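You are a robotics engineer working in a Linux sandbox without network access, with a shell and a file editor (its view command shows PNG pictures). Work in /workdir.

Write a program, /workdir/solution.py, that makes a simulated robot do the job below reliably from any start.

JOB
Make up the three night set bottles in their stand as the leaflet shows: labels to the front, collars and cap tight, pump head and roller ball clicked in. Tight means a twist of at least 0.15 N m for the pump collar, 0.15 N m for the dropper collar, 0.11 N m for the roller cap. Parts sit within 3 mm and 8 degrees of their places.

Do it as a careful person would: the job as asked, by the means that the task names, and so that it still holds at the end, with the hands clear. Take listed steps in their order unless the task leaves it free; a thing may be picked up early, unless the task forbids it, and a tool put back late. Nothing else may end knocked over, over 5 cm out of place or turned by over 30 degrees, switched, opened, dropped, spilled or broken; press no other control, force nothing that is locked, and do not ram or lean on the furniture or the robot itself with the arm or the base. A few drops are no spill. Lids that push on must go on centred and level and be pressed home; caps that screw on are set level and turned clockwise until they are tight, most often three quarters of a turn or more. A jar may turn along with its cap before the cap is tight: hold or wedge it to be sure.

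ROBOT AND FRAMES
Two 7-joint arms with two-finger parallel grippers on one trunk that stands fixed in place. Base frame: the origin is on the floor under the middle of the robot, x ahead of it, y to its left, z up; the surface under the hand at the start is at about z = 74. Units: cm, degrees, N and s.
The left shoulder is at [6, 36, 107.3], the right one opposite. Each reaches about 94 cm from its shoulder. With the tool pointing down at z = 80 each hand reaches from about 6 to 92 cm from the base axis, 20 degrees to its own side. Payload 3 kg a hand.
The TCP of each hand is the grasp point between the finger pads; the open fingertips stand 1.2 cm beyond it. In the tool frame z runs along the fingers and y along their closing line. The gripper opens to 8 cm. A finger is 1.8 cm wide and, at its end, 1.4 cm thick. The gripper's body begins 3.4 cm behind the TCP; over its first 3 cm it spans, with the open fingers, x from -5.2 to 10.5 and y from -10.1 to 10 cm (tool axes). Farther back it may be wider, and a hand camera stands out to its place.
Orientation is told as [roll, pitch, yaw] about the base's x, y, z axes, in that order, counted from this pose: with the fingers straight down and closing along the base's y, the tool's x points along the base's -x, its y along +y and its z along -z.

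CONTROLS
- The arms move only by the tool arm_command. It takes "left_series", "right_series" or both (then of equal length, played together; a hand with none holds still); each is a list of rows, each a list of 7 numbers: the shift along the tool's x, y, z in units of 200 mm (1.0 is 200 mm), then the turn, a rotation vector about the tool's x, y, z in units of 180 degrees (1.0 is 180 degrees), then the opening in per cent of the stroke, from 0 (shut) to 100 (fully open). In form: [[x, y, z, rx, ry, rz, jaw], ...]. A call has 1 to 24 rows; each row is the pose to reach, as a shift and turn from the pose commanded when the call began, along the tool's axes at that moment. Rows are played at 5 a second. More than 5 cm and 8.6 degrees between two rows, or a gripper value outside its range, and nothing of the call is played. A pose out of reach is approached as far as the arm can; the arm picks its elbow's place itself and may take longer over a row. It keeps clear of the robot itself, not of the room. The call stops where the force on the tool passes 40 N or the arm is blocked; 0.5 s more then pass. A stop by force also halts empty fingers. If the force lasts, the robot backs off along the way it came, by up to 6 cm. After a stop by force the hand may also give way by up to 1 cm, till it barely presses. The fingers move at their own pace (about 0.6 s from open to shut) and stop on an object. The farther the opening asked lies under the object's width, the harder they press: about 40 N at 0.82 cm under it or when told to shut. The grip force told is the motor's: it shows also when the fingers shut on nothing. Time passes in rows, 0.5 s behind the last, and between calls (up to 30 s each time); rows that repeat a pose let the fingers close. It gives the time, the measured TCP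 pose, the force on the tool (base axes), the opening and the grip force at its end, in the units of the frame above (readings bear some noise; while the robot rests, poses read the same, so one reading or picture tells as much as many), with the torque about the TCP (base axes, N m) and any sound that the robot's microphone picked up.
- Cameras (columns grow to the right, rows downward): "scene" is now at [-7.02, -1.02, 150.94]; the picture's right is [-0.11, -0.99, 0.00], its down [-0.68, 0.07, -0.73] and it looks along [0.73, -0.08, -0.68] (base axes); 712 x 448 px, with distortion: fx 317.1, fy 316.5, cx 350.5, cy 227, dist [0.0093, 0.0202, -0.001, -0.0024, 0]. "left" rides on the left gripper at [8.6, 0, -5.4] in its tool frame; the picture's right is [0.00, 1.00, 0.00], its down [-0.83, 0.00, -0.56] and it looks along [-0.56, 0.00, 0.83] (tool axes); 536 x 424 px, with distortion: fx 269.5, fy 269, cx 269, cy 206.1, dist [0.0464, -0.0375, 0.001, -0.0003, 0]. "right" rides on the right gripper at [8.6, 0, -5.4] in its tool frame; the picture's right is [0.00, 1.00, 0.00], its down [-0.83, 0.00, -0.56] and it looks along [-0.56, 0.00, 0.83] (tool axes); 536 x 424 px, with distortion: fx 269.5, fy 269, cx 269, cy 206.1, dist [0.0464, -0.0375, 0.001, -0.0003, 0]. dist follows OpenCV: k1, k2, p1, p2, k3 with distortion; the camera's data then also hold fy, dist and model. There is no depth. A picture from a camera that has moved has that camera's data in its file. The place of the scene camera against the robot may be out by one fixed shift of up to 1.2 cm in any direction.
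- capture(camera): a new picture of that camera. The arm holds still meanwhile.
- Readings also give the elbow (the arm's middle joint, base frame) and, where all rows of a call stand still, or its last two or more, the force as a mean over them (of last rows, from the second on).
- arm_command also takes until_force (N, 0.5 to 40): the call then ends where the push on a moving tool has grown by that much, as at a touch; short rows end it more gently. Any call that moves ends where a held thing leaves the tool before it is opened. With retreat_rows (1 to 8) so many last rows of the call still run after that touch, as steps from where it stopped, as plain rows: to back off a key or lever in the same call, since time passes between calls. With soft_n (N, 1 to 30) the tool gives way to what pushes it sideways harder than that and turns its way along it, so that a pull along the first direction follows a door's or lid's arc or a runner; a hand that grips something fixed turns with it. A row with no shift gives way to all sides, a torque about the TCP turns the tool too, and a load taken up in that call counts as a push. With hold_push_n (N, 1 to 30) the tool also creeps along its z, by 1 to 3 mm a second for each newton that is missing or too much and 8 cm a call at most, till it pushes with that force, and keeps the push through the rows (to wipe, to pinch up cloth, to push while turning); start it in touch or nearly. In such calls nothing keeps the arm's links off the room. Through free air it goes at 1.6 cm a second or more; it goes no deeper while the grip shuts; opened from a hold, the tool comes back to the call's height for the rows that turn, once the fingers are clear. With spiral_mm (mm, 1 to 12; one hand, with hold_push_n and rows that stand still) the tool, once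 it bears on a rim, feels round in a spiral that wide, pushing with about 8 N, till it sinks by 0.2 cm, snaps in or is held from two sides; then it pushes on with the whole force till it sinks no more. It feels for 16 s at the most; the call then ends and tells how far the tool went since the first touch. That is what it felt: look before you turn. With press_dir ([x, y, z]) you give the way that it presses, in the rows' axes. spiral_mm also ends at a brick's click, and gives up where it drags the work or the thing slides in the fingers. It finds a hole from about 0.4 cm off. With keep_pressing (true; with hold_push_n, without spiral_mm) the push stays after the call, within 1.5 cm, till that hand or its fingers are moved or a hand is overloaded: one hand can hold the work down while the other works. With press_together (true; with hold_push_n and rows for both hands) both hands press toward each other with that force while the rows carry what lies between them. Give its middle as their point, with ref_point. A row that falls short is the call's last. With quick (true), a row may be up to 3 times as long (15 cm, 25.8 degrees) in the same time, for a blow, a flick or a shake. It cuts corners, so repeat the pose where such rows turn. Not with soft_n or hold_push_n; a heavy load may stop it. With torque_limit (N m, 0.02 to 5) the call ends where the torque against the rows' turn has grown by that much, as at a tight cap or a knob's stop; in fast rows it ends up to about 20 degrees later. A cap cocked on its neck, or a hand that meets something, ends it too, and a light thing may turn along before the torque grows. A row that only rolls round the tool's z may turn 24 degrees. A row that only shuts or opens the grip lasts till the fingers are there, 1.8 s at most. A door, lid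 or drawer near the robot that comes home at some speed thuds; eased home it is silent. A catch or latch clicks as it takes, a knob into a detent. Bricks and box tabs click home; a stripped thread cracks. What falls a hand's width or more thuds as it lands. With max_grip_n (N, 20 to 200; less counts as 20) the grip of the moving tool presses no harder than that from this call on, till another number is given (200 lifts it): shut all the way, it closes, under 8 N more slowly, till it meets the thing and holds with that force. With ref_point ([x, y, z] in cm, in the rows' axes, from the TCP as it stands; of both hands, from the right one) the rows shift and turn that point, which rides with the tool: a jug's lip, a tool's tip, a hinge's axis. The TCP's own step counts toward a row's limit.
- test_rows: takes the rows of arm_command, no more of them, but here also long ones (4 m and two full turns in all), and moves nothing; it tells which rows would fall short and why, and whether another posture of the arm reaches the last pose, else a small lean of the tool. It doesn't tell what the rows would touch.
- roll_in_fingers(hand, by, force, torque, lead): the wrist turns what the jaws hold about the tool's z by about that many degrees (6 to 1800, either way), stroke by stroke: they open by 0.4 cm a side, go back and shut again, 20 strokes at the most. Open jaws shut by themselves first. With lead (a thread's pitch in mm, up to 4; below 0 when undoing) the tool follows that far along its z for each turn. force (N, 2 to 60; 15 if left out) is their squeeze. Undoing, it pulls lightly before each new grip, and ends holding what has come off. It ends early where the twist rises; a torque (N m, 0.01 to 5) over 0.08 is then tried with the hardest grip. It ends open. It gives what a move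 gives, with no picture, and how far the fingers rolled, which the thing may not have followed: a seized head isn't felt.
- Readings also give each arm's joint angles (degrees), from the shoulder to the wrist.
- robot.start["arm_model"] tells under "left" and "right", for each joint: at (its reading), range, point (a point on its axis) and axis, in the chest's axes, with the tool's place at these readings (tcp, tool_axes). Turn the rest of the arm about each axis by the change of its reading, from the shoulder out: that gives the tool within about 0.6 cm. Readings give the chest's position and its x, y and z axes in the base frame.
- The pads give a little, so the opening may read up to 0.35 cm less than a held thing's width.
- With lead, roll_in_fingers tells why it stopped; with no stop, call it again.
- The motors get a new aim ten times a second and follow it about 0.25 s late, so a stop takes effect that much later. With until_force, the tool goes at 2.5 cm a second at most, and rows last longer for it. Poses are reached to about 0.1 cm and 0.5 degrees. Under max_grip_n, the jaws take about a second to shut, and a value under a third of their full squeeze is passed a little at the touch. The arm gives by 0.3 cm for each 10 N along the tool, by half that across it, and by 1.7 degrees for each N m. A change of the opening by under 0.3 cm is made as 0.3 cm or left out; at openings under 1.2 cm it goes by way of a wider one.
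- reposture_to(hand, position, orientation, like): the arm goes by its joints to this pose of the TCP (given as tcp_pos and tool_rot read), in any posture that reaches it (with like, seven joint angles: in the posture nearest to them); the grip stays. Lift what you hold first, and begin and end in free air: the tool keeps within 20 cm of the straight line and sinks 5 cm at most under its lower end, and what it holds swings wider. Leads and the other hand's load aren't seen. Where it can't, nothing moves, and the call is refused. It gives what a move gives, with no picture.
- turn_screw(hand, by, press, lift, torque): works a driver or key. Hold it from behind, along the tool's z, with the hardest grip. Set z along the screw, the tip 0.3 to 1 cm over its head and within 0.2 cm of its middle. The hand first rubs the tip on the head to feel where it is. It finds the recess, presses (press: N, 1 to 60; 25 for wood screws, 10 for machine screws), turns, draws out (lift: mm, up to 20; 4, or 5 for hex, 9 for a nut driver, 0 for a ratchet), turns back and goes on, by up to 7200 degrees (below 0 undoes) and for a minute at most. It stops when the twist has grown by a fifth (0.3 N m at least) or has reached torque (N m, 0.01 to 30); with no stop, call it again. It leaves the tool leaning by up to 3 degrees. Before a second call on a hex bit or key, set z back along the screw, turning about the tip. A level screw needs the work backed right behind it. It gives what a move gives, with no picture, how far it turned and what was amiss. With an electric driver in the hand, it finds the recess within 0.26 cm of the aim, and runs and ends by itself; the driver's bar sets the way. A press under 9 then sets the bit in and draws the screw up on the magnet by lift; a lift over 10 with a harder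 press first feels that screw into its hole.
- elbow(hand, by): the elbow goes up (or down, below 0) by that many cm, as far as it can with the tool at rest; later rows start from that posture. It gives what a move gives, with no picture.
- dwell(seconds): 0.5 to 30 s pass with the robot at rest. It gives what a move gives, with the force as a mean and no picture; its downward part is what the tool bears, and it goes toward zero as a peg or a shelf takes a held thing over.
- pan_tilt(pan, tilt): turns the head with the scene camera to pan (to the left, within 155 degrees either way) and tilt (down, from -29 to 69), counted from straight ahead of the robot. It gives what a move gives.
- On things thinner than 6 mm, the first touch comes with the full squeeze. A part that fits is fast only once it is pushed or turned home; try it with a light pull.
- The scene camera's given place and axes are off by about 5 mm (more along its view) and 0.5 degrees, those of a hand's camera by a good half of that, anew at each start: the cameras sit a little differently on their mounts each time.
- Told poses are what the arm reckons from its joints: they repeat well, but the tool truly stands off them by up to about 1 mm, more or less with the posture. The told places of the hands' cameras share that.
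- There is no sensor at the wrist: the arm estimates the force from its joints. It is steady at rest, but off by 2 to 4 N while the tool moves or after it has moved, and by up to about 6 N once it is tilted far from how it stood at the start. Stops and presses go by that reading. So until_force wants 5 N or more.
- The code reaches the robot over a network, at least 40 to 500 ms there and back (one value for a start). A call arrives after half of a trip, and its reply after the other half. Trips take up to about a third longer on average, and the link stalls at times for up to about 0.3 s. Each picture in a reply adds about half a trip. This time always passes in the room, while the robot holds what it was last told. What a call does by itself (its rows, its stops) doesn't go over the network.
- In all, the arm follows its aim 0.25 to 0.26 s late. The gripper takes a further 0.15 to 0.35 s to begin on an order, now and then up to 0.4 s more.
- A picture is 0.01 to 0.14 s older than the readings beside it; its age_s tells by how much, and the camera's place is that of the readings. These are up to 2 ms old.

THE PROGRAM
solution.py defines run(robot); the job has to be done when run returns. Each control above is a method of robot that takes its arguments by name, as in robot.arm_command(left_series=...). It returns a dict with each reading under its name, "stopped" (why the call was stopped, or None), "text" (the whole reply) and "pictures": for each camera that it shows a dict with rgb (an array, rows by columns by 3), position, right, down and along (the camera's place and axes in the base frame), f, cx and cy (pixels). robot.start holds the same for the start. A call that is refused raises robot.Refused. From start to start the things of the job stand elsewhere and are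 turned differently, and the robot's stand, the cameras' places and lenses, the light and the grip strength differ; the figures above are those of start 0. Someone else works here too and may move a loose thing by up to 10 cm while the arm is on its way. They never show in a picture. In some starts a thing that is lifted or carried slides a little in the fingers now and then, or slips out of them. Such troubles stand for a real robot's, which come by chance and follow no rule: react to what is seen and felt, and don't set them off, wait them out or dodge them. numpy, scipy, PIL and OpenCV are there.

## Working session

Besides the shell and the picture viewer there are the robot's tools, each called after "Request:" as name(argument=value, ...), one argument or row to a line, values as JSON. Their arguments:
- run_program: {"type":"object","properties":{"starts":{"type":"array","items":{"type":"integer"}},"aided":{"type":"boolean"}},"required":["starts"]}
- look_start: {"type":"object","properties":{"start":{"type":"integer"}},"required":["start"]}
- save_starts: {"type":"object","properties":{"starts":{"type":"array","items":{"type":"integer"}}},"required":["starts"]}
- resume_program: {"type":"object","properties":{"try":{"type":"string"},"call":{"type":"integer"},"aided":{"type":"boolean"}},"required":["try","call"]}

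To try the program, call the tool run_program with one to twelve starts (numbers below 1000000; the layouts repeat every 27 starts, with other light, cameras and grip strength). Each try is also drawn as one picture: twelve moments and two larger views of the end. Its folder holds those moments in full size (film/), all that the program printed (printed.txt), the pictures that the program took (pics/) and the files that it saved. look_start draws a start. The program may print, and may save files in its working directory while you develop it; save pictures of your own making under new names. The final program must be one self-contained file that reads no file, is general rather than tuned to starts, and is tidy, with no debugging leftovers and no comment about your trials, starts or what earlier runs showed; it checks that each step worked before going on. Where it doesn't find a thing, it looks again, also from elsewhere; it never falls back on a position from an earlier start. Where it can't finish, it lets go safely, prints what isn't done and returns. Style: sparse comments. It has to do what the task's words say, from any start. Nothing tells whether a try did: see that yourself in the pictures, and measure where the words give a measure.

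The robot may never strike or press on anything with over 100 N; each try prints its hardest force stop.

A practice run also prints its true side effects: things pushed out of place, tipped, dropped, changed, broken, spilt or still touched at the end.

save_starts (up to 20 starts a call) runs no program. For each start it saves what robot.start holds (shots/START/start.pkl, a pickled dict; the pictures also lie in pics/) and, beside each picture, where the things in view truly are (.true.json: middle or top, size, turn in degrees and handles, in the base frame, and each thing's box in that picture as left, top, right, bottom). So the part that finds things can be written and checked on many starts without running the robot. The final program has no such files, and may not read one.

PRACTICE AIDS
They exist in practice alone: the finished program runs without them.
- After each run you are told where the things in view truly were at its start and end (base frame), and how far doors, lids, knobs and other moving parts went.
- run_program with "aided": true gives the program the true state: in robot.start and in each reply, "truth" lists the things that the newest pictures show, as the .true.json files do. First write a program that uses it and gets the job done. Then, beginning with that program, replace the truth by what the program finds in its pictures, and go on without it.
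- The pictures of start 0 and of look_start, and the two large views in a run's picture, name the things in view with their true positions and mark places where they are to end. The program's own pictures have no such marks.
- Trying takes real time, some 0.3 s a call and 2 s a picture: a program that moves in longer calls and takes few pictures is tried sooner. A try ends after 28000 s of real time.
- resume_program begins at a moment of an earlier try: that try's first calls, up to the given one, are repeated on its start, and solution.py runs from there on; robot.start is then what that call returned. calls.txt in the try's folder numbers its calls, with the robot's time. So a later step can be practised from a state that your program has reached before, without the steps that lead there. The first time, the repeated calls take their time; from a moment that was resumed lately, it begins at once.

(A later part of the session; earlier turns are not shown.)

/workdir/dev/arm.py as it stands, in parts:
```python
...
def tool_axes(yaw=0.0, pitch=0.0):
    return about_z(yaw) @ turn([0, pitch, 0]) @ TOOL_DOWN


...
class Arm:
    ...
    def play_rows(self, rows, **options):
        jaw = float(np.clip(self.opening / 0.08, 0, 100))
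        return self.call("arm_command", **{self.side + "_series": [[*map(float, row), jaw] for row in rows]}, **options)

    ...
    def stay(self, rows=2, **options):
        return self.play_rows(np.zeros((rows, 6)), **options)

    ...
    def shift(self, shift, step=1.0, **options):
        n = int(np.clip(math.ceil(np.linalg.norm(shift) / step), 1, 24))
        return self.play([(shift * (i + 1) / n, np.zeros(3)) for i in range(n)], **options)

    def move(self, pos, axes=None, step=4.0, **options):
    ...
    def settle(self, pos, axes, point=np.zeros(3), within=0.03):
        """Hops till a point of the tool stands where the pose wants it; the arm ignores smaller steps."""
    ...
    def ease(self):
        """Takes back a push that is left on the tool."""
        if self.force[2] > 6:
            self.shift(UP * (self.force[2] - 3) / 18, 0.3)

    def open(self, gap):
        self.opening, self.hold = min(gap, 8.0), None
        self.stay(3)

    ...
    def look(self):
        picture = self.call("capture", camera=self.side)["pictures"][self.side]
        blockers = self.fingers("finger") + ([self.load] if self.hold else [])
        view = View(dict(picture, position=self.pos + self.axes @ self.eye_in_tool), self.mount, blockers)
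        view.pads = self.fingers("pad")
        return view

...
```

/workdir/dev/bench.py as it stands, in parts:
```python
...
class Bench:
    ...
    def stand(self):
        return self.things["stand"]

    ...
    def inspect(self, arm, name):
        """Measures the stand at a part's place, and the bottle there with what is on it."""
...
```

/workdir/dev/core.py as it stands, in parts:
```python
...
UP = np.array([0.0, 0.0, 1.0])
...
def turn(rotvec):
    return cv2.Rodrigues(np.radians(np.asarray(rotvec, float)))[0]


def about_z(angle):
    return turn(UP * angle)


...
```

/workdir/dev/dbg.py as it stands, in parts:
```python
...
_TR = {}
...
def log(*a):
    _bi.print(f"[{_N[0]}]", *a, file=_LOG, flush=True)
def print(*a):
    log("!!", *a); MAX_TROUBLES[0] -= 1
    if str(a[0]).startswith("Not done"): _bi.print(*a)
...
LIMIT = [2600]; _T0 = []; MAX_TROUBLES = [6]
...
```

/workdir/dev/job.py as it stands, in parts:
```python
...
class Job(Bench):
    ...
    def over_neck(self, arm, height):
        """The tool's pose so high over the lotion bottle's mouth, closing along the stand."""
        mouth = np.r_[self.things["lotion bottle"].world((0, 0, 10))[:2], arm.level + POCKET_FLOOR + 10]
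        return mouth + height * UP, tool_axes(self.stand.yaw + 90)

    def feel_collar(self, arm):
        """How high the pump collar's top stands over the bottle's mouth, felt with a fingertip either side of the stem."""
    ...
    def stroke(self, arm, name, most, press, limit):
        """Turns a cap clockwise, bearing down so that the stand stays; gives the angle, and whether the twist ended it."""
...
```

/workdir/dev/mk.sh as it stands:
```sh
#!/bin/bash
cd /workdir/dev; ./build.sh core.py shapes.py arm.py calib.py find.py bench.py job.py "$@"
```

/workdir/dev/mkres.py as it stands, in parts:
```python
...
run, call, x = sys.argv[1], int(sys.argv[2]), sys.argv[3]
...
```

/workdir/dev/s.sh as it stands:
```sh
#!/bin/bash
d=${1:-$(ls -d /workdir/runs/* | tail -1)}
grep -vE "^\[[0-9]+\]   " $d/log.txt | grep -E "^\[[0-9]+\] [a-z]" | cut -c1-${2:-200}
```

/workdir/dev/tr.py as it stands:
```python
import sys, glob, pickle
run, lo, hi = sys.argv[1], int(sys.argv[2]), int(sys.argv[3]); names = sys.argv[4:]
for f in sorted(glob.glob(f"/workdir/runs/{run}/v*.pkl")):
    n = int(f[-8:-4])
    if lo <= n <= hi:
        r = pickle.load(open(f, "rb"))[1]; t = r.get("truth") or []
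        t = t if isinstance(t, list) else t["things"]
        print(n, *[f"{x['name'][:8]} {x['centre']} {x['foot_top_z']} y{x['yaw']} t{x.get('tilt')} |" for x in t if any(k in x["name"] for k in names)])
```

```bash
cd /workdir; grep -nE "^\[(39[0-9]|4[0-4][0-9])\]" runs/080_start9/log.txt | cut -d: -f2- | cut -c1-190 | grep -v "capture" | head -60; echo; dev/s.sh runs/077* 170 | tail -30
```

```text
[390]   648s l arm_2  p[66.34  0.91 87.75] r[-0.1, 0.1, -0.9] F[1.5, -1.3, -1.3] Tz0.01 g1.94/0.1
[391]   649s l arm_2  p[66.35  0.79 87.65] r[-0.1, 0.1, -0.9] F[1.5, -1.7, -0.4] Tz0.11 g1.94/0.0
[392]   650s l arm_2  p[66.34  0.91 87.71] r[-0.1, 0.1, -0.9] F[1.7, -1.4, -0.9] Tz0.09 g1.94/0.1
[393]   651s l arm_2  p[66.35  0.79 87.78] r[-0.1, 0.1, -0.9] F[1.4, -1.2, 0.6] Tz0.02 g1.94/0.1
[394]   653s l arm_4 {'max_grip_n': 20} p[66.36  0.79 87.8 ] r[-0.2, 0.1, -0.9] F[1.3, -1.2, 0.5] Tz0.02 g1.08/18.1
[395]   654s l arm_3  p[66.33  0.82 89.15] r[-0.2, 0.1, -0.9] F[0.9, -1.0, -0.3] Tz-0.2 g1.08/18.4
[397]   656s l arm_4  p[66.42  0.76 95.15] r[-0.1, 0.1, -0.9] F[1.6, -0.2, -1.4] Tz-0.18 g1.08/18.1
[398]   657s l arm_2  p[66.41  0.75 95.16] r[-0.2, 0.1, -0.9] F[1.1, -0.2, -0.9] Tz-0.07 g1.08/18.1
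[399]   658s l arm_2  p[66.35  0.74 95.18] r[-0.2, 0.1, -0.9] F[1.0, -0.5, -0.3] Tz-0.1 g1.08/18.4
[400]   659s l arm_2  p[66.34  0.8  95.13] r[-0.2, 0.1, -0.9] F[1.3, -1.1, 0.4] Tz0.06 g1.08/18.0
[401]   661s l arm_3  p[66.34  0.8  95.14] r[-0.2, 0.1, -0.9] F[1.4, -1.1, 0.4] Tz0.05 g1.87/0.1
[402] -- let_slip_in 7.34 False  85.2 y163.0 t0 | 82.9 y-87.0 t2 | 79.8 y-91.0 t0 fit[0.83]
[403]   663s l arm_4  p[66.34  0.87 89.05] r[0.3, 0.0, -0.9] F[3.1, -0.9, -0.5] Tz0.0 g1.87/0.0
[404]   664s l arm_2  p[66.32  0.89 88.19] r[0.3, 0.0, -0.9] F[2.5, -0.2, 0.0] Tz0.1 g1.87/0.1
[405]   668s l arm_20 {'until_force': 6} p[66.35  0.82 87.31] r[0.3, 0.0, -0.9] F[3.4, -0.8, 1.1] Tz0.03 g1.87/0.0 stopped in row 14 (left hand): the force on the tool changed by as much as 
[406]   669s l arm_6  p[66.35  0.82 87.31] r[0.3, 0.0, -0.9] F[3.3, -0.8, 1.0] Tz0.04 g1.87/0.0
[407]   670s l arm_1  p[66.35  0.82 87.82] r[0.3, 0.0, -0.9] F[2.6, -1.4, -0.8] Tz-0.21 g1.87/0.0
[408] -- feel_collar 1.35 loose 1.499399608315474 85.2 y163.0 t0 | 82.9 y-85.0 t2 | 79.8 y-91.0 t0
[409]   672s l arm_1  p[66.33  0.84 88.76] r[0.3, 0.0, -0.9] F[2.6, -0.9, -1.0] Tz-0.12 g4.18/0.1
[410]   675s l arm_10  p[66.31  0.88 90.15] r[0.1, 0.0, 54.4] F[1.5, 0.4, -1.8] Tz-0.15 g4.18/0.0
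[411]   677s l arm_6 {'until_force': 10} p[66.3   0.87 85.85] r[0.1, 0.0, 55.0] F[1.8, -3.1, -0.4] Tz0.07 g4.18/0.1
[412]   678s l arm_2  p[66.39  0.86 85.54] r[0.1, 0.0, 55.0] F[0.6, -1.8, -0.9] Tz0.1 g4.18/0.1
[413]   679s l arm_2  p[66.26  0.87 85.58] r[0.1, 0.0, 55.0] F[0.2, -1.9, -0.4] Tz-0.03 g4.18/0.1
[414]   680s l arm_2  p[66.38  0.83 85.53] r[0.1, 0.0, 55.0] F[0.6, -2.3, -0.7] Tz0.1 g4.18/0.0
[415]   682s l arm_2  p[66.3   0.84 85.59] r[0.1, 0.0, 55.0] F[1.2, -1.7, -1.6] Tz0.01 g4.18/0.0
[416]   683s l arm_4 {'max_grip_n': 40} p[66.31  0.85 85.6 ] r[0.1, 0.0, 55.0] F[1.1, -1.9, -1.5] Tz0.01 g3.08/34.8
[417]   684s l arm_3  p[66.4   0.82 85.58] r[0.1, 0.0, 55.0] F[-2.4, 0.3, 10.5] Tz0.04 g3.08/34.4
[418]   689s l arm_18 {'torque_limit': 0.8} p[66.39  0.81 85.49] r[-0.1, -0.3, -64.9] F[-0.4, 0.0, 11.4] Tz-0.08 g3.08/34.7
[419]   690s l arm_2  p[66.31  0.81 85.5 ] r[0.1, -0.4, -65.0] F[3.1, -1.9, 3.5] Tz-0.04 g3.08/35.4
[420]   692s l arm_3  p[66.33  0.81 85.39] r[0.1, -0.4, -65.0] F[1.8, -1.6, 1.0] Tz0.09 g4.18/0.0
[420] -- stroke pump collar (120, 11, 0.8) 120 False Tz -0.08 
[421]   693s l arm_2  p[66.33  0.85 89.32] r[0.0, -0.3, -65.0] F[0.9, -0.6, 0.3] Tz-0.19 g4.18/0.0
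[422]   696s l arm_12  p[66.32  0.77 91.32] r[0.0, -0.1, -1.2] F[0.7, -0.8, -0.9] Tz-0.06 g4.18/0.0
[423]   697s l arm_2  p[66.37  0.94 89.03] r[0.0, 0.0, -1.3] F[0.3, -2.1, 0.2] Tz0.0 g1.87/0.0
[424]   698s l arm_2  p[66.33  0.76 88.21] r[0.0, -0.1, -1.3] F[1.6, -2.0, -0.5] Tz0.14 g1.87/0.1
[425]   699s l arm_2  p[66.31  0.8  88.36] r[0.0, -0.1, -1.3] F[0.8, -1.9, -0.1] Tz-0.09 g1.87/0.1
[426]   703s l arm_21 {'until_force': 6} p[66.33  0.82 87.2 ] r[0.0, 0.0, -1.3] F[1.7, -1.4, 0.1] Tz0.04 g1.87/0.1 stopped in row 17 (left hand): the force on the tool changed by as much as 
[427]   705s l arm_6  p[66.33  0.81 87.2 ] r[0.0, -0.1, -1.3] F[1.6, -1.3, 0.1] Tz0.04 g1.87/0.1
[428]   706s l arm_1  p[66.31  0.81 87.66] r[0.0, -0.1, -1.3] F[1.8, -0.4, -1.1] Tz-0.22 g1.87/0.0
[429] -- feel_collar 1.24 loose 1.499399608315474 85.1 y43.0 t0 | 82.8 y-101.0 t2 | 79.8 y-91.0 t0
[430]   708s l arm_3  p[66.31  0.85 90.64] r[0.0, 0.0, -1.3] F[2.8, -2.1, -1.3] Tz-0.2 g1.87/0.1
[430] == screw pump collar
[431]   710s l arm_10  p[67.18 -0.33 92.98] r[0.2, 0.2, -58.7] F[1.2, -1.7, 1.1] Tz-0.16 g1.87/0.1
[433]   714s l arm_12  p[67.73  1.09 92.91] r[0.0, 0.1, 5.3] F[-0.4, 0.0, -0.6] Tz-0.04 g1.87/0.0
[434] -- track_stand True [66.24 -5.44 73.99] e[ 0.04  0.06 -0.01] eyaw -0.1 tilt 0.0/0 fit[0.71]
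[434] -- inspect pump collar lotion  [66.28  0.95 74.89] e[-0.12  0.05  0.09] eyaw 0.6 tilt 0.6/0 | pump st [66.35  0.84 85.64] e[-0.15  0.04  0.24] tilt 1.1/2 | pump co [66.35  0.94 84.52] 
[435]   717s l arm_9  p[66.3   0.95 90.1 ] r[-0.2, 0.2, 54.8] F[1.7, -2.1, -1.2] Tz-0.02 g4.18/0.0
[436]   719s l arm_6 {'until_force': 10} p[66.34  0.88 85.98] r[0.2, -0.2, 54.7] F[1.1, -1.1, -1.2] Tz0.08 g4.18/0.0
[437]   720s l arm_2  p[66.35  0.89 85.57] r[0.2, -0.2, 54.7] F[0.8, -2.0, -2.3] Tz0.18 g4.18/0.1
[438]   722s l arm_4 {'max_grip_n': 40} p[66.37  0.88 85.6 ] r[0.1, -0.2, 54.7] F[0.8, -2.0, -2.2] Tz0.18 g3.06/34.5
[439]   724s l arm_3  p[66.4   0.85 85.57] r[0.0, -0.3, 54.7] F[-1.6, 0.3, 10.2] Tz0.25 g3.06/35.0
[440]   729s l arm_22 {'torque_limit': 0.3} p[66.35  0.81 85.48] r[-0.3, 0.0, -95.3] F[-2.1, 0.9, 9.9] Tz-0.13 g3.06/35.1
[441]   730s l arm_2  p[66.32  0.84 85.49] r[-0.1, -0.1, -95.3] F[0.3, -1.4, 2.4] Tz-0.13 g3.06/34.6
[442]   732s l arm_3  p[66.36  0.9  85.25] r[-0.2, 0.2, -95.3] F[0.3, -1.4, 0.2] Tz0.01 g4.16/0.2
[442] -- stroke pump collar (150, 11, 0.3) 150 False Tz -0.13 
[443] -- track_stand True [66.21 -5.42 74.01] e[0.01 0.08 0.01] eyaw -0.1 tilt 0.0/0 fit[0.73]
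[443] -- thread_left pump collar 0.48 true [66.4, 0.9, 85.0] y-108.0 t0 stand -91.0 fit[0.72]
[444]   734s l arm_8  p[66.41  0.88 85.3 ] r[0.4, -0.2, 55.2] F[1.2, -1.0, -0.3] Tz-0.11 g4.16/0.1
[445]   736s l arm_2  p[66.31  0.89 85.69] r[0.0, 0.2, 54.8] F[1.3, -0.7, -0.7] Tz0.06 g4.16/0.0
[446]   737s l arm_4 {'max_grip_n': 40} p[66.29  0.89 85.62] r[0.1, 0.2, 54.3] F[1.1, -1.2, -1.6] Tz0.07 g3.08/34.8

[10] drop 6 0.05 85.4 [84.5, 86.3] y-105.0 t1 | 83.1 [77.9, 88.3] y-100.0 t1 | 79.8 [74.8, 84.8] y-94.0 t0 | 
[18] drop 7 0.11 85.4 [84.4, 86.4] y-105.0 t2 | 83.1 [77.9, 88.4] y-102.0 t2 | 79.8 [74.8, 84.8] y-94.0 t0 | 
[27] drop 8 0.01 85.2 [84.3, 86.1] y-105.0 t0 | 82.9 [77.7, 88.1] y-103.0 t1 | 79.8 [74.8, 84.8] y-94.0 t0 | 
[33] gripped 0.03 85.2 [84.3, 86.2] y-105.0 t0 | 83.0 [77.7, 88.2] y-103.0 t1 | 79.8 [74.8, 84.8] y-94.0 t0 | 
[35] turn -0.02 85.3 [84.4, 86.2] y-125.0 t0 | 83.1 [77.9, 88.3] y-102.0 t0 | 79.8 [74.8, 84.8] y-95.0 t0 | 
[37] turn -0.02 85.3 [84.4, 86.2] y-145.0 t0 | 83.1 [77.9, 88.3] y-103.0 t0 | 79.8 [74.8, 84.8] y-95.0 t0 | 
[39] turn -0.08 85.3 [84.4, 86.3] y-165.0 t0 | 83.1 [77.9, 88.3] y-106.0 t0 | 79.8 [74.8, 84.8] y-95.0 t0 | 
[41] turn -0.19 85.3 [84.4, 86.2] y175.0 t0 | 83.1 [77.9, 88.3] y-110.0 t0 | 79.8 [74.8, 84.8] y-96.0 t0 | 
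[51] drop 9 -0.01 85.4 [84.4, 86.3] y179.0 t1 | 83.1 [77.9, 88.4] y-105.0 t1 | 79.8 [74.8, 84.8] y-95.0 t0 | thud
[60] drop 6 0.12 85.4 [84.4, 86.4] y-175.0 t2 | 83.1 [77.9, 88.4] y-103.0 t2 | 79.8 [74.8, 84.8] y-95.0 t0 | 
[68] drop 7 -0.09 85.4 [84.5, 86.3] y-177.0 t1 | 83.1 [77.9, 88.3] y-106.0 t1 | 79.8 [74.8, 84.8] y-95.0 t0 | 
[77] drop 8 0.07 85.4 [84.5, 86.3] y-176.0 t1 | 83.1 [77.9, 88.3] y-105.0 t1 | 79.8 [74.8, 84.8] y-95.0 t0 | 
[86] drop 9 0.03 85.2 [84.3, 86.1] y-175.0 t0 | 82.9 [77.7, 88.2] y-99.0 t1 | 79.8 [74.8, 84.8] y-95.0 t0 | thud
[91] gripped -0.16 85.3 [84.4, 86.2] y-175.0 t0 | 83.1 [77.9, 88.3] y-99.0 t0 | 79.8 [74.8, 84.8] y-95.0 t0 | 
[103] drop 6 0.03 85.4 [84.4, 86.4] y-175.0 t2 | 83.1 [77.9, 88.4] y-100.0 t2 | 79.8 [74.8, 84.8] y-95.0 t0 | 
[116] drop 7 0.07 85.4 [84.5, 86.3] y-174.0 t1 | 83.1 [77.9, 88.3] y-98.0 t1 | 79.8 [74.8, 84.8] y-94.0 t0 | 
[124] drop 8 0.0 85.4 [84.3, 86.5] y-179.0 t5 | 83.1 [77.8, 88.4] y-98.0 t4 | 79.8 [74.8, 84.8] y-94.0 t0 | 
[132] drop 9 0.02 85.4 [84.5, 86.3] y178.0 t1 | 83.1 [77.9, 88.4] y-94.0 t1 | 79.8 [74.8, 84.8] y-94.0 t0 | 
[142] drop 6 0.02 85.4 [84.4, 86.4] y180.0 t2 | 83.1 [77.9, 88.4] y-94.0 t2 | 79.8 [74.8, 84.8] y-94.0 t0 | 
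[154] drop 7 -0.13 85.4 [84.4, 86.4] y176.0 t2 | 83.1 [77.9, 88.4] y-97.0 t2 | 79.8 [74.8, 84.8] y-94.0 t0 | 
[165] drop 8 0.15 85.2 [84.3, 86.1] y175.0 t0 | 82.9 [77.7, 88.2] y-107.0 t1 | 79.8 [74.8, 84.8] y-94.0 t0 | 
[170] gripped 0.08 85.2 [84.3, 86.1] y175.0 t0 | 82.9 [77.7, 88.2] y-107.0 t1 | 79.8 [74.8, 84.8] y-94.0 t0 | 
[172] turn -0.2 85.2 [84.3, 86.1] y155.0 t0 | 82.9 [77.7, 88.2] y-113.0 t2 | 79.8 [74.8, 84.8] y-96.0 t0 | 
[174] turn 0.16 85.2 [84.3, 86.1] y135.0 t0 | 82.9 [77.7, 88.2] y-117.0 t2 | 79.8 [74.8, 84.8] y-96.0 t0 | 
[176] turn 0.03 85.2 [84.3, 86.1] y115.0 t0 | 82.9 [77.6, 88.1] y-120.0 t2 | 79.8 [74.8, 84.8] y-95.0 t0 | 
[178] turn 0.12 85.2 [84.3, 86.1] y95.0 t0 | 82.9 [77.6, 88.1] y-123.0 t2 | 79.8 [74.8, 84.8] y-95.0 t0 | 
```

```bash
cd /workdir; cat > /tmp/c.py <<'E'
import re,glob,collections,numpy as np
rows=[]
for d in sorted(glob.glob('runs/080_*')):
    L=[l for l in open(d+'/log.txt') if '-- let_slip_in' in l or '-- feel_collar' in l]
    for a,b in zip(L,L[1:]):
        if 'let_slip_in' in a and 'feel' in b:
            m=re.findall(r'([\d.]+) y(-?[\d.]+) t(\d+)',a); n=re.findall(r'([\d.]+) y(-?[\d.]+) t(\d+)',b)
            if len(m)==3 and len(n)==3: rows.append((d[-2:],float(a.split()[3]),a.split()[4],np.array(m,float),np.array(n,float),float(b.split()[3])))
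print(len(rows), collections.Counter((r[0],r[3][0,0],r[4][0,0]) for r in rows))
for r in rows:
    if r[3][0,0]<85.3: print(r[0],r[1],r[2],'rel %.1f'%((r[3][1,1]-r[3][2,1])%22.5),r[3][:2].ravel(),'->',r[4][:2].ravel(),r[5])
E
python3 /tmp/c.py | cut -c1-400 | head -70
```

```text
322 Counter({('t3', np.float64(85.4), np.float64(85.4)): 104, ('24', np.float64(85.4), np.float64(85.4)): 86, ('16', np.float64(85.4), np.float64(85.4)): 83, ('24', np.float64(85.2), np.float64(85.4)): 14, ('t3', np.float64(85.2), np.float64(85.4)): 11, ('t9', np.float64(85.4), np.float64(85.4)): 6, ('24', np.float64(85.5), np.float64(85.4)): 4, ('t3', np.float64(85.5), np.float64(85.4)): 4, ('16'
16 7.69 False rel 19.5 [ 85.2  80.    0.   82.9 -91.    1. ] -> [ 85.4  80.    0.   83.1 -92.    0. ] 1.54
16 7.68 False rel 3.5 [  85.2   33.     0.    83.  -107.     1. ] -> [  85.4   33.     1.    83.1 -110.     1. ] 1.52
16 7.66 False rel 21.5 [  85.2 -162.     0.    82.9  -89.     1. ] -> [  85.4 -162.     0.    83.1  -90.     0. ] 1.52
24 7.48 False rel 18.5 [  85.2 -162.     0.    82.9  -94.     2. ] -> [  85.4 -163.     0.    83.1  -95.     0. ] 1.52
24 7.61 False rel 16.0 [  85.2 -173.     0.    82.9  -75.     1. ] -> [  85.4 -172.     1.    83.1  -74.     1. ] 1.52
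24 7.7 False rel 19.0 [  85.2 -169.     0.    82.9  -72.     1. ] -> [  85.4 -169.     0.    83.1  -73.     0. ] 1.5
24 7.56 False rel 18.0 [  85.2 -168.     0.    83.   -73.     1. ] -> [  85.4 -168.     0.    83.1  -73.     0. ] 1.51
24 7.79 False rel 18.0 [  85.2 -168.     0.    83.   -73.     1. ] -> [  85.4 -168.     0.    83.1  -73.     0. ] 1.52
24 7.69 False rel 18.5 [ 85.2 -14.    0.   83.   40.    1. ] -> [ 85.4 -14.    0.   83.1  39.    0. ] 1.51
24 7.32 False rel 18.5 [ 85.2 -14.    0.   83.   40.    1. ] -> [ 85.4 -15.    1.   83.1  40.    1. ] 1.51
24 7.55 False rel 15.5 [ 85.2 -15.    0.   82.9  37.    1. ] -> [ 85.4 -14.    0.   83.1  39.    0. ] 1.53
24 7.58 False rel 0.0 [85.2 20.   0.  82.9 89.   1. ] -> [85.4 19.   0.  83.1 88.   0. ] 1.51
24 7.53 False rel 14.5 [85.2 46.   0.  82.9 81.   1. ] -> [85.4 50.   0.  83.1 85.   0. ] 1.41
24 7.39 False rel 16.0 [ 85.2 -47.    0.   83.  105.    1. ] -> [ 85.4 -46.    1.   83.1 106.    1. ] 1.54
24 7.85 False rel 22.0 [ 85.2 -46.    0.   83.  111.    1. ] -> [ 85.4 -46.    1.   83.1 110.    1. ] 1.52
24 7.34 False rel 19.5 [85.2 74.   0.  82.9 41.   1. ] -> [85.4 74.   0.  83.1 40.   0. ] 1.51
24 7.66 False rel 21.5 [85.2 75.   0.  83.  43.   1. ] -> [85.4 74.   1.  83.1 41.   1. ] 1.51
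t3 7.76 False rel 19.5 [  85.2  162.     0.    83.  -143.     1. ] -> [  85.4  162.     0.    83.1 -144.     0. ] 1.46
t3 7.61 False rel 3.0 [  85.2 -104.     0.    83.   -92.     1. ] -> [  85.4 -104.     0.    83.1  -94.     0. ] 1.47
t3 7.56 False rel 19.0 [  85.2 -136.     0.    83.   -76.     1. ] -> [  85.4 -136.     0.    83.1  -77.     0. ] 1.45
t3 7.73 False rel 21.0 [  85.2 -140.     0.    83.   -29.     1. ] -> [  85.4 -141.     0.    83.1  -30.     0. ] 1.46
t3 7.59 False rel 16.0 [  85.2 -144.     0.    83.   -34.     1. ] -> [  85.4 -144.     1.    83.1  -33.     1. ] 1.47
t3 7.58 False rel 16.0 [  85.2 -146.     0.    82.9  -34.     1. ] -> [  85.4 -145.     1.    83.1  -33.     1. ] 1.46
t3 7.53 False rel 17.0 [  85.2 -174.     0.    82.9  -33.     1. ] -> [  85.4 -173.     0.    83.1  -33.     0. ] 1.46
t3 7.76 False rel 19.0 [  85.2 -173.     0.    83.   -31.     1. ] -> [  85.4 -173.     0.    83.1  -32.     0. ] 1.49
t3 7.39 False rel 19.0 [  85.2 -175.     0.    83.   -31.     1. ] -> [  85.4 -175.     0.    83.1  -32.     0. ] 1.47
t3 7.48 False rel 20.0 [  85.2 -175.     0.    83.   -30.     1. ] -> [  85.4 -175.     1.    83.1  -32.     1. ] 1.45
t3 7.66 False rel 18.5 [  85.2 -169.     0.    83.    36.     1. ] -> [  85.4 -169.     1.    83.1   36.     1. ] 1.46
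t9 7.62 False rel 17.0 [ 85.2 166.    0.   82.9 -74.    1. ] -> [ 85.4 166.    0.   83.1 -74.    0. ] 1.48
t9 7.34 False rel 4.0 [ 85.2 163.    0.   82.9 -87.    2. ] -> [ 85.2 163.    0.   82.9 -85.    2. ] 1.35
```

```bash
cd /workdir; python3 dev/tr.py 080_start9 408 520 "pump stem" "pump collar" | cut -c1-170; cat dev/x9.py | head -50
```

```text
408 pump ste [66.5, 0.8, 82.9] [77.7, 88.2] y-85.0 t2 | pump col [66.4, 0.9, 85.2] [84.3, 86.1] y163.0 t0 |
429 pump ste [66.5, 0.8, 82.8] [77.6, 88.1] y-101.0 t2 | pump col [66.4, 0.9, 85.1] [84.2, 86.0] y43.0 t0 |
432 pump ste [66.5, 0.8, 82.8] [77.6, 88.1] y-101.0 t2 | pump col [66.4, 0.9, 85.1] [84.2, 86.0] y43.0 t0 |
434 pump ste [66.5, 0.8, 82.8] [77.6, 88.1] y-101.0 t2 | pump col [66.4, 0.9, 85.1] [84.2, 86.0] y43.0 t0 |
443 pump ste [66.5, 0.8, 82.7] [77.4, 87.9] y-132.0 t2 | pump col [66.4, 0.9, 85.0] [84.1, 85.9] y-108.0 t0 |
451 pump ste [66.5, 0.8, 82.6] [77.3, 87.8] y-163.0 t1 | pump col [66.4, 0.9, 84.9] [84.0, 85.8] y102.0 t0 |
462 pump ste [66.5, 0.9, 82.4] [77.2, 87.7] y165.0 t1 | pump col [66.4, 0.9, 84.7] [83.8, 85.6] y-48.0 t0 |
472 pump ste [66.5, 0.8, 82.3] [77.1, 87.6] y126.0 t1 | pump col [66.4, 0.9, 84.6] [83.7, 85.5] y161.0 t0 |
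480 pump ste [66.5, 0.8, 82.2] [77.0, 87.4] y97.0 t1 | pump col [66.3, 0.9, 84.5] [83.6, 85.4] y27.0 t0 |
487 pump ste [66.5, 0.9, 82.2] [77.0, 87.4] y97.0 t1 | pump col [66.4, 0.9, 84.5] [83.6, 85.4] y26.0 t0 |
490 pump ste [66.5, 0.9, 82.2] [77.0, 87.4] y97.0 t1 | pump col [66.4, 0.9, 84.5] [83.6, 85.4] y26.0 t0 |
492 pump ste [66.5, 0.9, 82.2] [77.0, 87.4] y97.0 t1 | pump col [66.4, 0.9, 84.5] [83.6, 85.4] y26.0 t0 |
494 pump ste [66.5, 0.9, 82.2] [77.0, 87.4] y97.0 t1 | pump col [66.4, 0.9, 84.5] [83.6, 85.4] y26.0 t0 |
496 pump ste [66.5, 0.9, 82.2] [77.0, 87.4] y97.0 t1 | pump col [66.4, 0.9, 84.5] [83.6, 85.4] y26.0 t0 |
498 pump ste [66.5, 0.9, 82.2] [77.0, 87.4] y97.0 t1 | pump col [66.4, 0.9, 84.5] [83.6, 85.4] y26.0 t0 |
505 pump ste [66.5, 0.9, 82.2] [77.0, 87.4] y97.0 t1 | pump col [66.4, 0.9, 84.5] [83.6, 85.4] y26.0 t0 |
515 pump ste [66.4, 0.9, 82.2] [77.0, 87.4] y96.0 t1 | pump col [66.3, 0.9, 84.5] [83.6, 85.4] y25.0 t0 |
517 pump ste [66.4, 0.9, 82.2] [77.0, 87.4] y96.0 t1 | pump col [66.3, 0.9, 84.5] [83.6, 85.4] y25.0 t0 |
520 pump ste [66.4, 0.9, 82.2] [77.0, 87.4] y96.0 t1 | pump col [66.3, 0.9, 84.5] [83.6, 85.4] y25.0 t0 |

def start_thread(self, a):
    LIMIT[0] = 1900
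    rng = np.random.default_rng(int(a.pos[0] * 1000))
    self.inspect(a, "pump collar")
    bottle = self.things["lotion bottle"]
    log("INSPECTED", *bottle.world((0, 0, 10)), self.stand.yaw)
    A = tool_axes(self.stand.yaw + 90); X, Y = self.stand.axes[:, 0], self.stand.axes[:, 1]
    a.opening = 2.4
    P = bottle.world((0, 0, 12.95)); P[2] = a.level + 13.75
    self.travel(a, P + 3 * UP, A); a.move(P + .5 * UP, A, 1.5, until_force=10); a.settle(P, A, within=.05)
    def T(): return " ".join(f"{_TR[n]['centre'][2]} {_TR[n]['foot_top_z'][0]} {_TR[n]['foot_top_z'][1]} {_TR[n]['yaw']} {_TR[n]['tilt']}" for n in ("pump collar", "pump stem", "lotion bottle"))
    for k in range(200):
        v = a.look(); n0 = _N[0]
        b = bottle.moved(); sb = fit(b, [v], (.1, .03, .03), 0, 1, self.assembly[:1] + self.assembly[-2:], frame=self.stand.axes)
        c = self.things["pump collar"].moved(); sc = fit(c, [v], (.1, .05, .1), 2, 0, self.assembly[:-1], frame=self.stand.axes)
        bottle.pos += X * ((b.pos - bottle.pos) @ X)
        P[:2] = bottle.world((0, 0, 10))[:2]
        log("REST", k, n0, T(), "|", f"{sb:.2f} {sc:.2f}", (c.pos - b.world((0, 0, 8.75))) @ self.stand.axes, f"{c.tilt:.1f}")
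        t = _TR["pump collar"]; caught = t["centre"][2] < 85.29
        if _TR["lotion bottle"]["tilt"] > 5: break
        if t["centre"][2] > 85.55 or t["tilt"] > 8:
            log("COCKED", k); a.shift(3 * UP); self.level_collar(a); a.opening = 2.4
            self.travel(a, P + 3 * UP, A); a.move(P + .5 * UP, A, 1.5, until_force=10); a.settle(P, A, within=.05); continue
        touch = rng.random() < .25 and not caught
        dx = rng.uniform(-.09, .09); dy = rng.uniform(-.12, .12) * (rng.random() < .5); tilt = rng.uniform(-3, 3) * (rng.random() < .5); h = rng.uniform(2, 5)
        if touch: a.opening = 1.9; a.touch_down(87.3); a.shift(.3 * UP)
        a.settle(P, A, within=.04); a.grip(20); at, gap, R0 = a.pos, a.gap, a.axes
        a.shift(1.2 * UP, .6); a.look(); log("LIFT", k, _N[0], int(caught), T())
        if _TR["lotion bottle"]["centre"][2] > 79.95:
            a.shift(-1.15 * UP, .3); a.open(4.8); a.look(); log("HELD", k, T())
            Q = P - 1.75 * UP; a.move(Q + UP * .3, A, 1); a.settle(Q, A, within=.05); a.grip(20); a.shift(.5 * UP, .25)
            for j in range(20):
                a.play([(UP * .0, UP * 4)] * 2); a.look(); log("UNDO", a.yaw, a.twist, T())
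                if _TR["lotion bottle"]["centre"][2] < 79.9: break
            a.shift(-.3 * UP, .15); a.open(4.8); a.move(P + UP * .5, A); a.opening = 2.4; a.settle(P, A, within=.05); continue
        R = turn(X * tilt); foot = at - 3.2 * UP
        top = foot + R @ (3.2 * UP) + X * ((P - at) @ X + dx) + Y * dy + h * UP
        a.move(top, R @ R0, 2); a.settle(top, R @ R0, within=.04)
        f1 = a.pos + a.axes @ (R0.T @ (-3.2 * UP))
        log("DROP", k, int(touch), f"{h:.2f} {gap}", *np.round([(at - P) @ X, (at - P) @ Y, (f1 - P) @ X, (f1 - foot) @ Y, rotvec(a.axes @ R0.T) @ X, rotvec(a.axes @ A.T) @ Y, rotvec(a.axes @ A.T) @ X], 3))
        a.opening = 1.9; a.stay(1); a.opening = 2.4
        a.move(P + UP * .3, A, 2)
    raise Abort()
Job.start_thread = start_thread
```

```bash
cd /workdir/dev; cat > x18.py <<'E'
def experiment(job):
    LIMIT[0] = 200
    a, b = job.arms
    def T(): return " ".join(f"{_TR[n]['centre']} {_TR[n]['foot_top_z']} y{_TR[n]['yaw']} t{_TR[n]['tilt']} |" for n in ("pump stem", "pump collar")) + f" b{_TR['lotion bottle']['yaw']}"
    def S(tag): a.look(); log(tag, f"z{a.pos[2]} F{a.force}", T(), a.sounds); a.sounds = ""
    H = np.array([66.35, .85, 84.8]); A = tool_axes(-1)
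    S("start")
    a.move(H + 6 * UP, A, 2); a.opening = 0.3; a.stay(4); a.settle(H + 4.9 * UP, A, within=.05); S("over")
    for k in range(14):
        a.shift(-.2 * UP, .1); a.stay(2); S("press")
        if a.force[2] > 25 or _TR["pump stem"]["centre"][2] < 82.25: break
    a.shift(3 * UP, .5); S("off"); a.call("dwell", seconds=5); S("wait"); a.call("dwell", seconds=15); S("wait")
    a.opening = 2.2; z = _TR["pump stem"]["centre"][2]
    a.move(H + 4 * UP, A, 1); a.settle(H + 2.95 * UP, A, within=.05); S("around")
E
python3 mkres.py 080_start9 408 x18.py
```

```text
['lotion bottle', 'serum bottle', 'eye gel bottle', 'pump stem', 'pump collar'] None
```

Request:
resume_program(
  try="080_start9",
  call=408,
  aided=true,
)

```text
start 9: the program ran to its end; ended at 737 s after 54 calls; force stops 2, the hardest at 443 N; side effects: lotion engine on the floor; lotion collar on the floor; picture: runs/084_start9/film.png
truly, at the start (base frame, cm): bottle stand middle [74.7, -5.7, 75.4], turned -92.0 degrees; lotion bottle middle [81.0, 24.5, 79.4], turned -76.0 degrees; serum bottle middle [81.5, -26.2, 78.4], turned -113.0 degrees; eye gel bottle middle [81.0, 14.0, 78.0], turned -102.0 degrees; pump stem middle [81.5, 31.0, 79.8], turned -90.0 degrees; dropper pipette middle [81.2, -43.2, 79.2], turned -93.0 degrees; pump collar middle [74.0, 27.0, 75.3], turned -90.0 degrees; pump head middle [74.3, 17.8, 75.3], turned -20.0 degrees; dropper collar middle [74.4, -29.4, 75.3], turned -93.0 degrees; roller ball middle [74.2, -42.9, 75.7], turned -93.0 degrees; roller cap middle [78.1, -35.6, 76.0], turned -93.0 degrees; left serum tray middle [78.0, 21.5, 78.2], turned -90.0 degrees; right serum tray middle [78.2, -33.6, 77.3], turned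 -93.0 degrees
truly, at the end (base frame, cm): bottle stand middle [66.2, -5.5, 75.4], turned -91.0 degrees; lotion bottle middle [66.3, 0.9, 79.8], turned -91.0 degrees; serum bottle middle [66.2, -5.5, 78.8], turned -92.0 degrees; eye gel bottle middle [66.1, -11.5, 78.4], turned -91.0 degrees; pump stem middle [25.6, -7.2, 1.5], turned -74.0 degrees; dropper pipette middle [81.2, -43.2, 79.2], turned -93.0 degrees; pump head middle [74.3, 17.8, 75.3], turned -20.0 degrees; dropper collar middle [74.4, -29.4, 75.3], turned -93.0 degrees; roller ball middle [74.2, -42.9, 75.7], turned -93.0 degrees; roller cap middle [78.1, -35.6, 76.0], turned -93.0 degrees; left serum tray middle [78.0, 21.5, 78.2], turned -90.0 degrees; right serum tray middle [78.2, -33.6, 77.3], turned -93.0 degrees; night set leaflet middle [108.4, 0.4, 87.3], turned -87.0 degrees
```

```bash
cd /workdir; dev/s.sh "" 200
```

```text
[1] start z87.81 F[ 2.6 -1.5 -0.9] [66.5, 0.8, 82.9] [77.7, 88.2] y-85.0 t2 | [66.4, 0.9, 85.2] [84.3, 86.1] y163.0 t0 | b-91.0 
[5] over z89.8 F[ 0.5 -1.3  0. ] [66.5, 0.8, 82.9] [77.7, 88.2] y-85.0 t2 | [66.4, 0.9, 85.2] [84.3, 86.1] y163.0 t0 | b-91.0 
[8] press z89.52 F[ 0.8 -2.2 -0.2] [66.5, 0.8, 82.9] [77.7, 88.2] y-85.0 t2 | [66.4, 0.9, 85.2] [84.3, 86.1] y163.0 t0 | b-91.0 
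[11] press z89.38 F[ 0.1 -2.5  0. ] [66.5, 0.8, 82.9] [77.7, 88.2] y-85.0 t2 | [66.4, 0.9, 85.2] [84.3, 86.1] y163.0 t0 | b-91.0 
[14] press z89.33 F[-0.4 -2.2  3.7] [66.5, 0.8, 82.9] [77.7, 88.2] y-81.0 t2 | [66.4, 0.9, 85.2] [84.3, 86.2] y166.0 t1 | b-91.0 
[17] press z89.44 F[-0.9 -1.6  7.4] [66.5, 0.6, 83.1] [77.8, 88.3] y-80.0 t2 | [66.4, 0.6, 85.4] [84.3, 86.6] y170.0 t6 | b-91.0 
[20] press z89.46 F[-0.2 -2.5 10.4] [66.5, 0.9, 83.1] [77.8, 88.3] y-78.0 t2 | [66.4, 0.9, 85.4] [84.3, 86.5] y174.0 t5 | b-91.0 
[23] press z89.52 F[ 1.  -2.   3.6] [66.4, 0.8, 83.2] [77.9, 88.5] y-80.0 t4 | [66.4, 0.5, 85.5] [84.3, 86.6] y177.0 t9 | b-91.0 
[26] press z89.49 F[ 0.8 -2.3  6.6] [66.5, 0.9, 83.1] [77.8, 88.4] y-74.0 t4 | [66.5, 1.0, 85.4] [84.3, 86.6] y-167.0 t7 | b-91.0 
[29] press z89.48 F[ 0.8 -2.   7.6] [66.5, 0.9, 83.1] [77.8, 88.4] y-74.0 t4 | [66.5, 1.0, 85.4] [84.2, 86.6] y-168.0 t7 | b-91.0 
[32] press z89.46 F[ 0.5 -2.4 10.9] [66.5, 0.9, 83.1] [77.8, 88.4] y-74.0 t4 | [66.5, 1.0, 85.4] [84.2, 86.6] y-168.0 t7 | b-91.0 
[35] press z89.46 F[-0.2 -1.8 14.3] [66.5, 0.9, 83.1] [77.8, 88.4] y-74.0 t4 | [66.5, 1.0, 85.4] [84.2, 86.6] y-168.0 t7 | b-91.0 
[38] press z89.45 F[-1.  -1.  17.5] [66.5, 0.8, 83.1] [77.8, 88.4] y-74.0 t4 | [66.6, 1.0, 85.4] [84.2, 86.6] y-167.0 t8 | b-91.0 
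[41] press z89.45 F[-0.7 -1.3 19.6] [66.5, 0.8, 83.1] [77.8, 88.4] y-74.0 t4 | [66.6, 1.0, 85.4] [84.3, 86.6] y-155.0 t8 | b-91.0 
[44] press z92.28 F[ 1.4 -2.4  0.1] [25.6, -7.2, 1.5] [-0.5, 3.5] y-74.0 t97 | [25.0, -6.9, 1.5] [-0.7, 3.8] y69.0 t90 | b-91.0 thud
[46] off z95.26 F[ 2.5 -1.  -0.9] [25.6, -7.2, 1.5] [-0.5, 3.5] y-74.0 t97 | [25.0, -6.9, 1.5] [-0.7, 3.8] y69.0 t90 | b-91.0 
[48] wait z95.24 F[ 2.4 -1.  -0.7] [25.6, -7.2, 1.5] [-0.5, 3.5] y-74.0 t97 | [25.0, -6.9, 1.5] [-0.7, 3.8] y69.0 t90 | b-91.0 
[50] wait z95.24 F[ 2.2 -1.1 -0.4] [25.6, -7.2, 1.5] [-0.5, 3.5] y-74.0 t97 | [25.0, -6.9, 1.5] [-0.7, 3.8] y69.0 t90 | b-91.0 
[54] around z87.83 F[ 0.3 -1.8 -0.6] [25.6, -7.2, 1.5] [-0.5, 3.5] y-74.0 t97 | [25.0, -6.9, 1.5] [-0.7, 3.8] y69.0 t90 | b-91.0 
```

```bash
cd /workdir/dev
cat > x19.py <<'E'
def experiment(job):
    LIMIT[0] = 420
    a, b = job.arms
    def T(): return " ".join(f"{_TR[n]['centre']} {_TR[n]['foot_top_z']} y{_TR[n]['yaw']} t{_TR[n]['tilt']} |" for n in ("pump collar", "pump stem")) + f" b{_TR['lotion bottle']['yaw']} {_TR['lotion bottle']['tilt']}"
    def S(tag): a.look(); log(tag, T(), a.sounds); a.sounds = ""
    job.inspect(a, "pump collar"); log("feel", job.feel_collar(a)); S("start")
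    zc = a.pos[2] - .5
    for v, depth, w in [(1, 2, 8.5), (1, 4, 8.5), (1.5, 4.5, 8.5), (2, 1.5, 17), (2, 4, 17), (2.5, 1.5, 25), (3, 1.5, 25), (3, 4, 25), (3.5, 1.5, 25), (4, 1.5, 25), (4, 1.5, 25)] * 2:
        pos, A = job.over_neck(a, 3); pos[2] = zc + v
        A = about_z(45) @ A
        a.opening = 1.9; a.move(pos + .3 * UP, A, 2); a.settle(pos, A, within=.05)
        n = math.ceil((v + depth) / v - .01) + 1
        r = a.play_rows([(0, 0, min(v * (i + 1), v + depth) / 20, 0, 0, w * (i + 1) / 180) for i in range(n)], **(dict(quick=True) if w > 8.6 else {}))
        txt = f"v{v} d{depth} w{w} turned {45 + job.stand.yaw + 90 - a.yaw:.0f}/{w * n} F{a.force} dz {a.pos[2] - zc:.2f} {r['stopped']}"
        S("down " + txt); a.ease(); a.shift(1.5 * UP); S("   up")
        t = _TR["pump collar"]
        if t["tilt"] > 5 or t["centre"][2] < 85.29: break
    if t["centre"][2] < 85.29:
        for k in range(3): log("stroke", job.stroke(a, "pump collar", 90, 11, .8), _TZ[0]); S("after")
E
python3 mkres.py 069_start3 331 x19.py
```

```text
['lotion bottle', 'serum bottle', 'eye gel bottle', 'pump stem', 'pump collar'] None
```

Request:
resume_program(
  try="069_start3",
  call=331,
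  aided=true,
)

```text
start 3: the program ran to its end; ended at 636 s after 171 calls; force stops 10, the hardest at 67 N; side effects: none; picture: runs/085_start3/film.png
truly, at the start (base frame, cm): bottle stand middle [72.9, 4.2, 75.4], turned -94.0 degrees; lotion bottle middle [76.0, 34.5, 79.4], turned -76.0 degrees; serum bottle middle [77.2, -14.7, 78.4], turned -104.0 degrees; eye gel bottle middle [76.0, 24.0, 78.0], turned -102.0 degrees; pump stem middle [76.5, 41.0, 79.8], turned -90.0 degrees; dropper pipette middle [79.5, -31.5, 79.2], turned -84.0 degrees; pump collar middle [69.0, 37.0, 75.3], turned -90.0 degrees; pump head middle [69.2, 27.8, 75.3], turned -20.0 degrees; dropper collar middle [70.6, -18.9, 75.3], turned -84.0 degrees; roller ball middle [72.6, -32.3, 75.7], turned -84.0 degrees; roller cap middle [75.2, -24.5, 76.0], turned -84.0 degrees; left serum tray middle [73.0, 31.5, 78.2], turned -90.0 degrees; right serum tray middle [75.0, -22.5, 77.3], turned -84.0 degrees
truly, at the end (base frame, cm): bottle stand middle [72.9, 4.2, 75.4], turned -95.0 degrees; lotion bottle middle [73.5, 10.5, 79.8], turned -95.0 degrees; serum bottle middle [72.9, 4.2, 78.8], turned -94.0 degrees; eye gel bottle middle [72.4, -1.8, 78.4], turned -94.0 degrees; pump stem middle [73.5, 10.5, 83.1], turned 61.0 degrees; dropper pipette middle [79.5, -31.5, 79.2], turned -84.0 degrees; pump collar middle [73.5, 10.5, 85.4], turned -59.0 degrees; pump head middle [69.2, 27.8, 75.3], turned -20.0 degrees; dropper collar middle [70.6, -18.9, 75.3], turned -84.0 degrees; roller ball middle [72.6, -32.3, 75.7], turned -84.0 degrees; roller cap middle [75.2, -24.5, 76.0], turned -84.0 degrees; left serum tray middle [73.0, 31.5, 78.2], turned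 -90.0 degrees; night set leaflet middle [105.0, 15.0, 87.3], turned -88.0 degrees; right serum tray middle [75.0, -22.5, 77.3], turned -84.0 degrees
```

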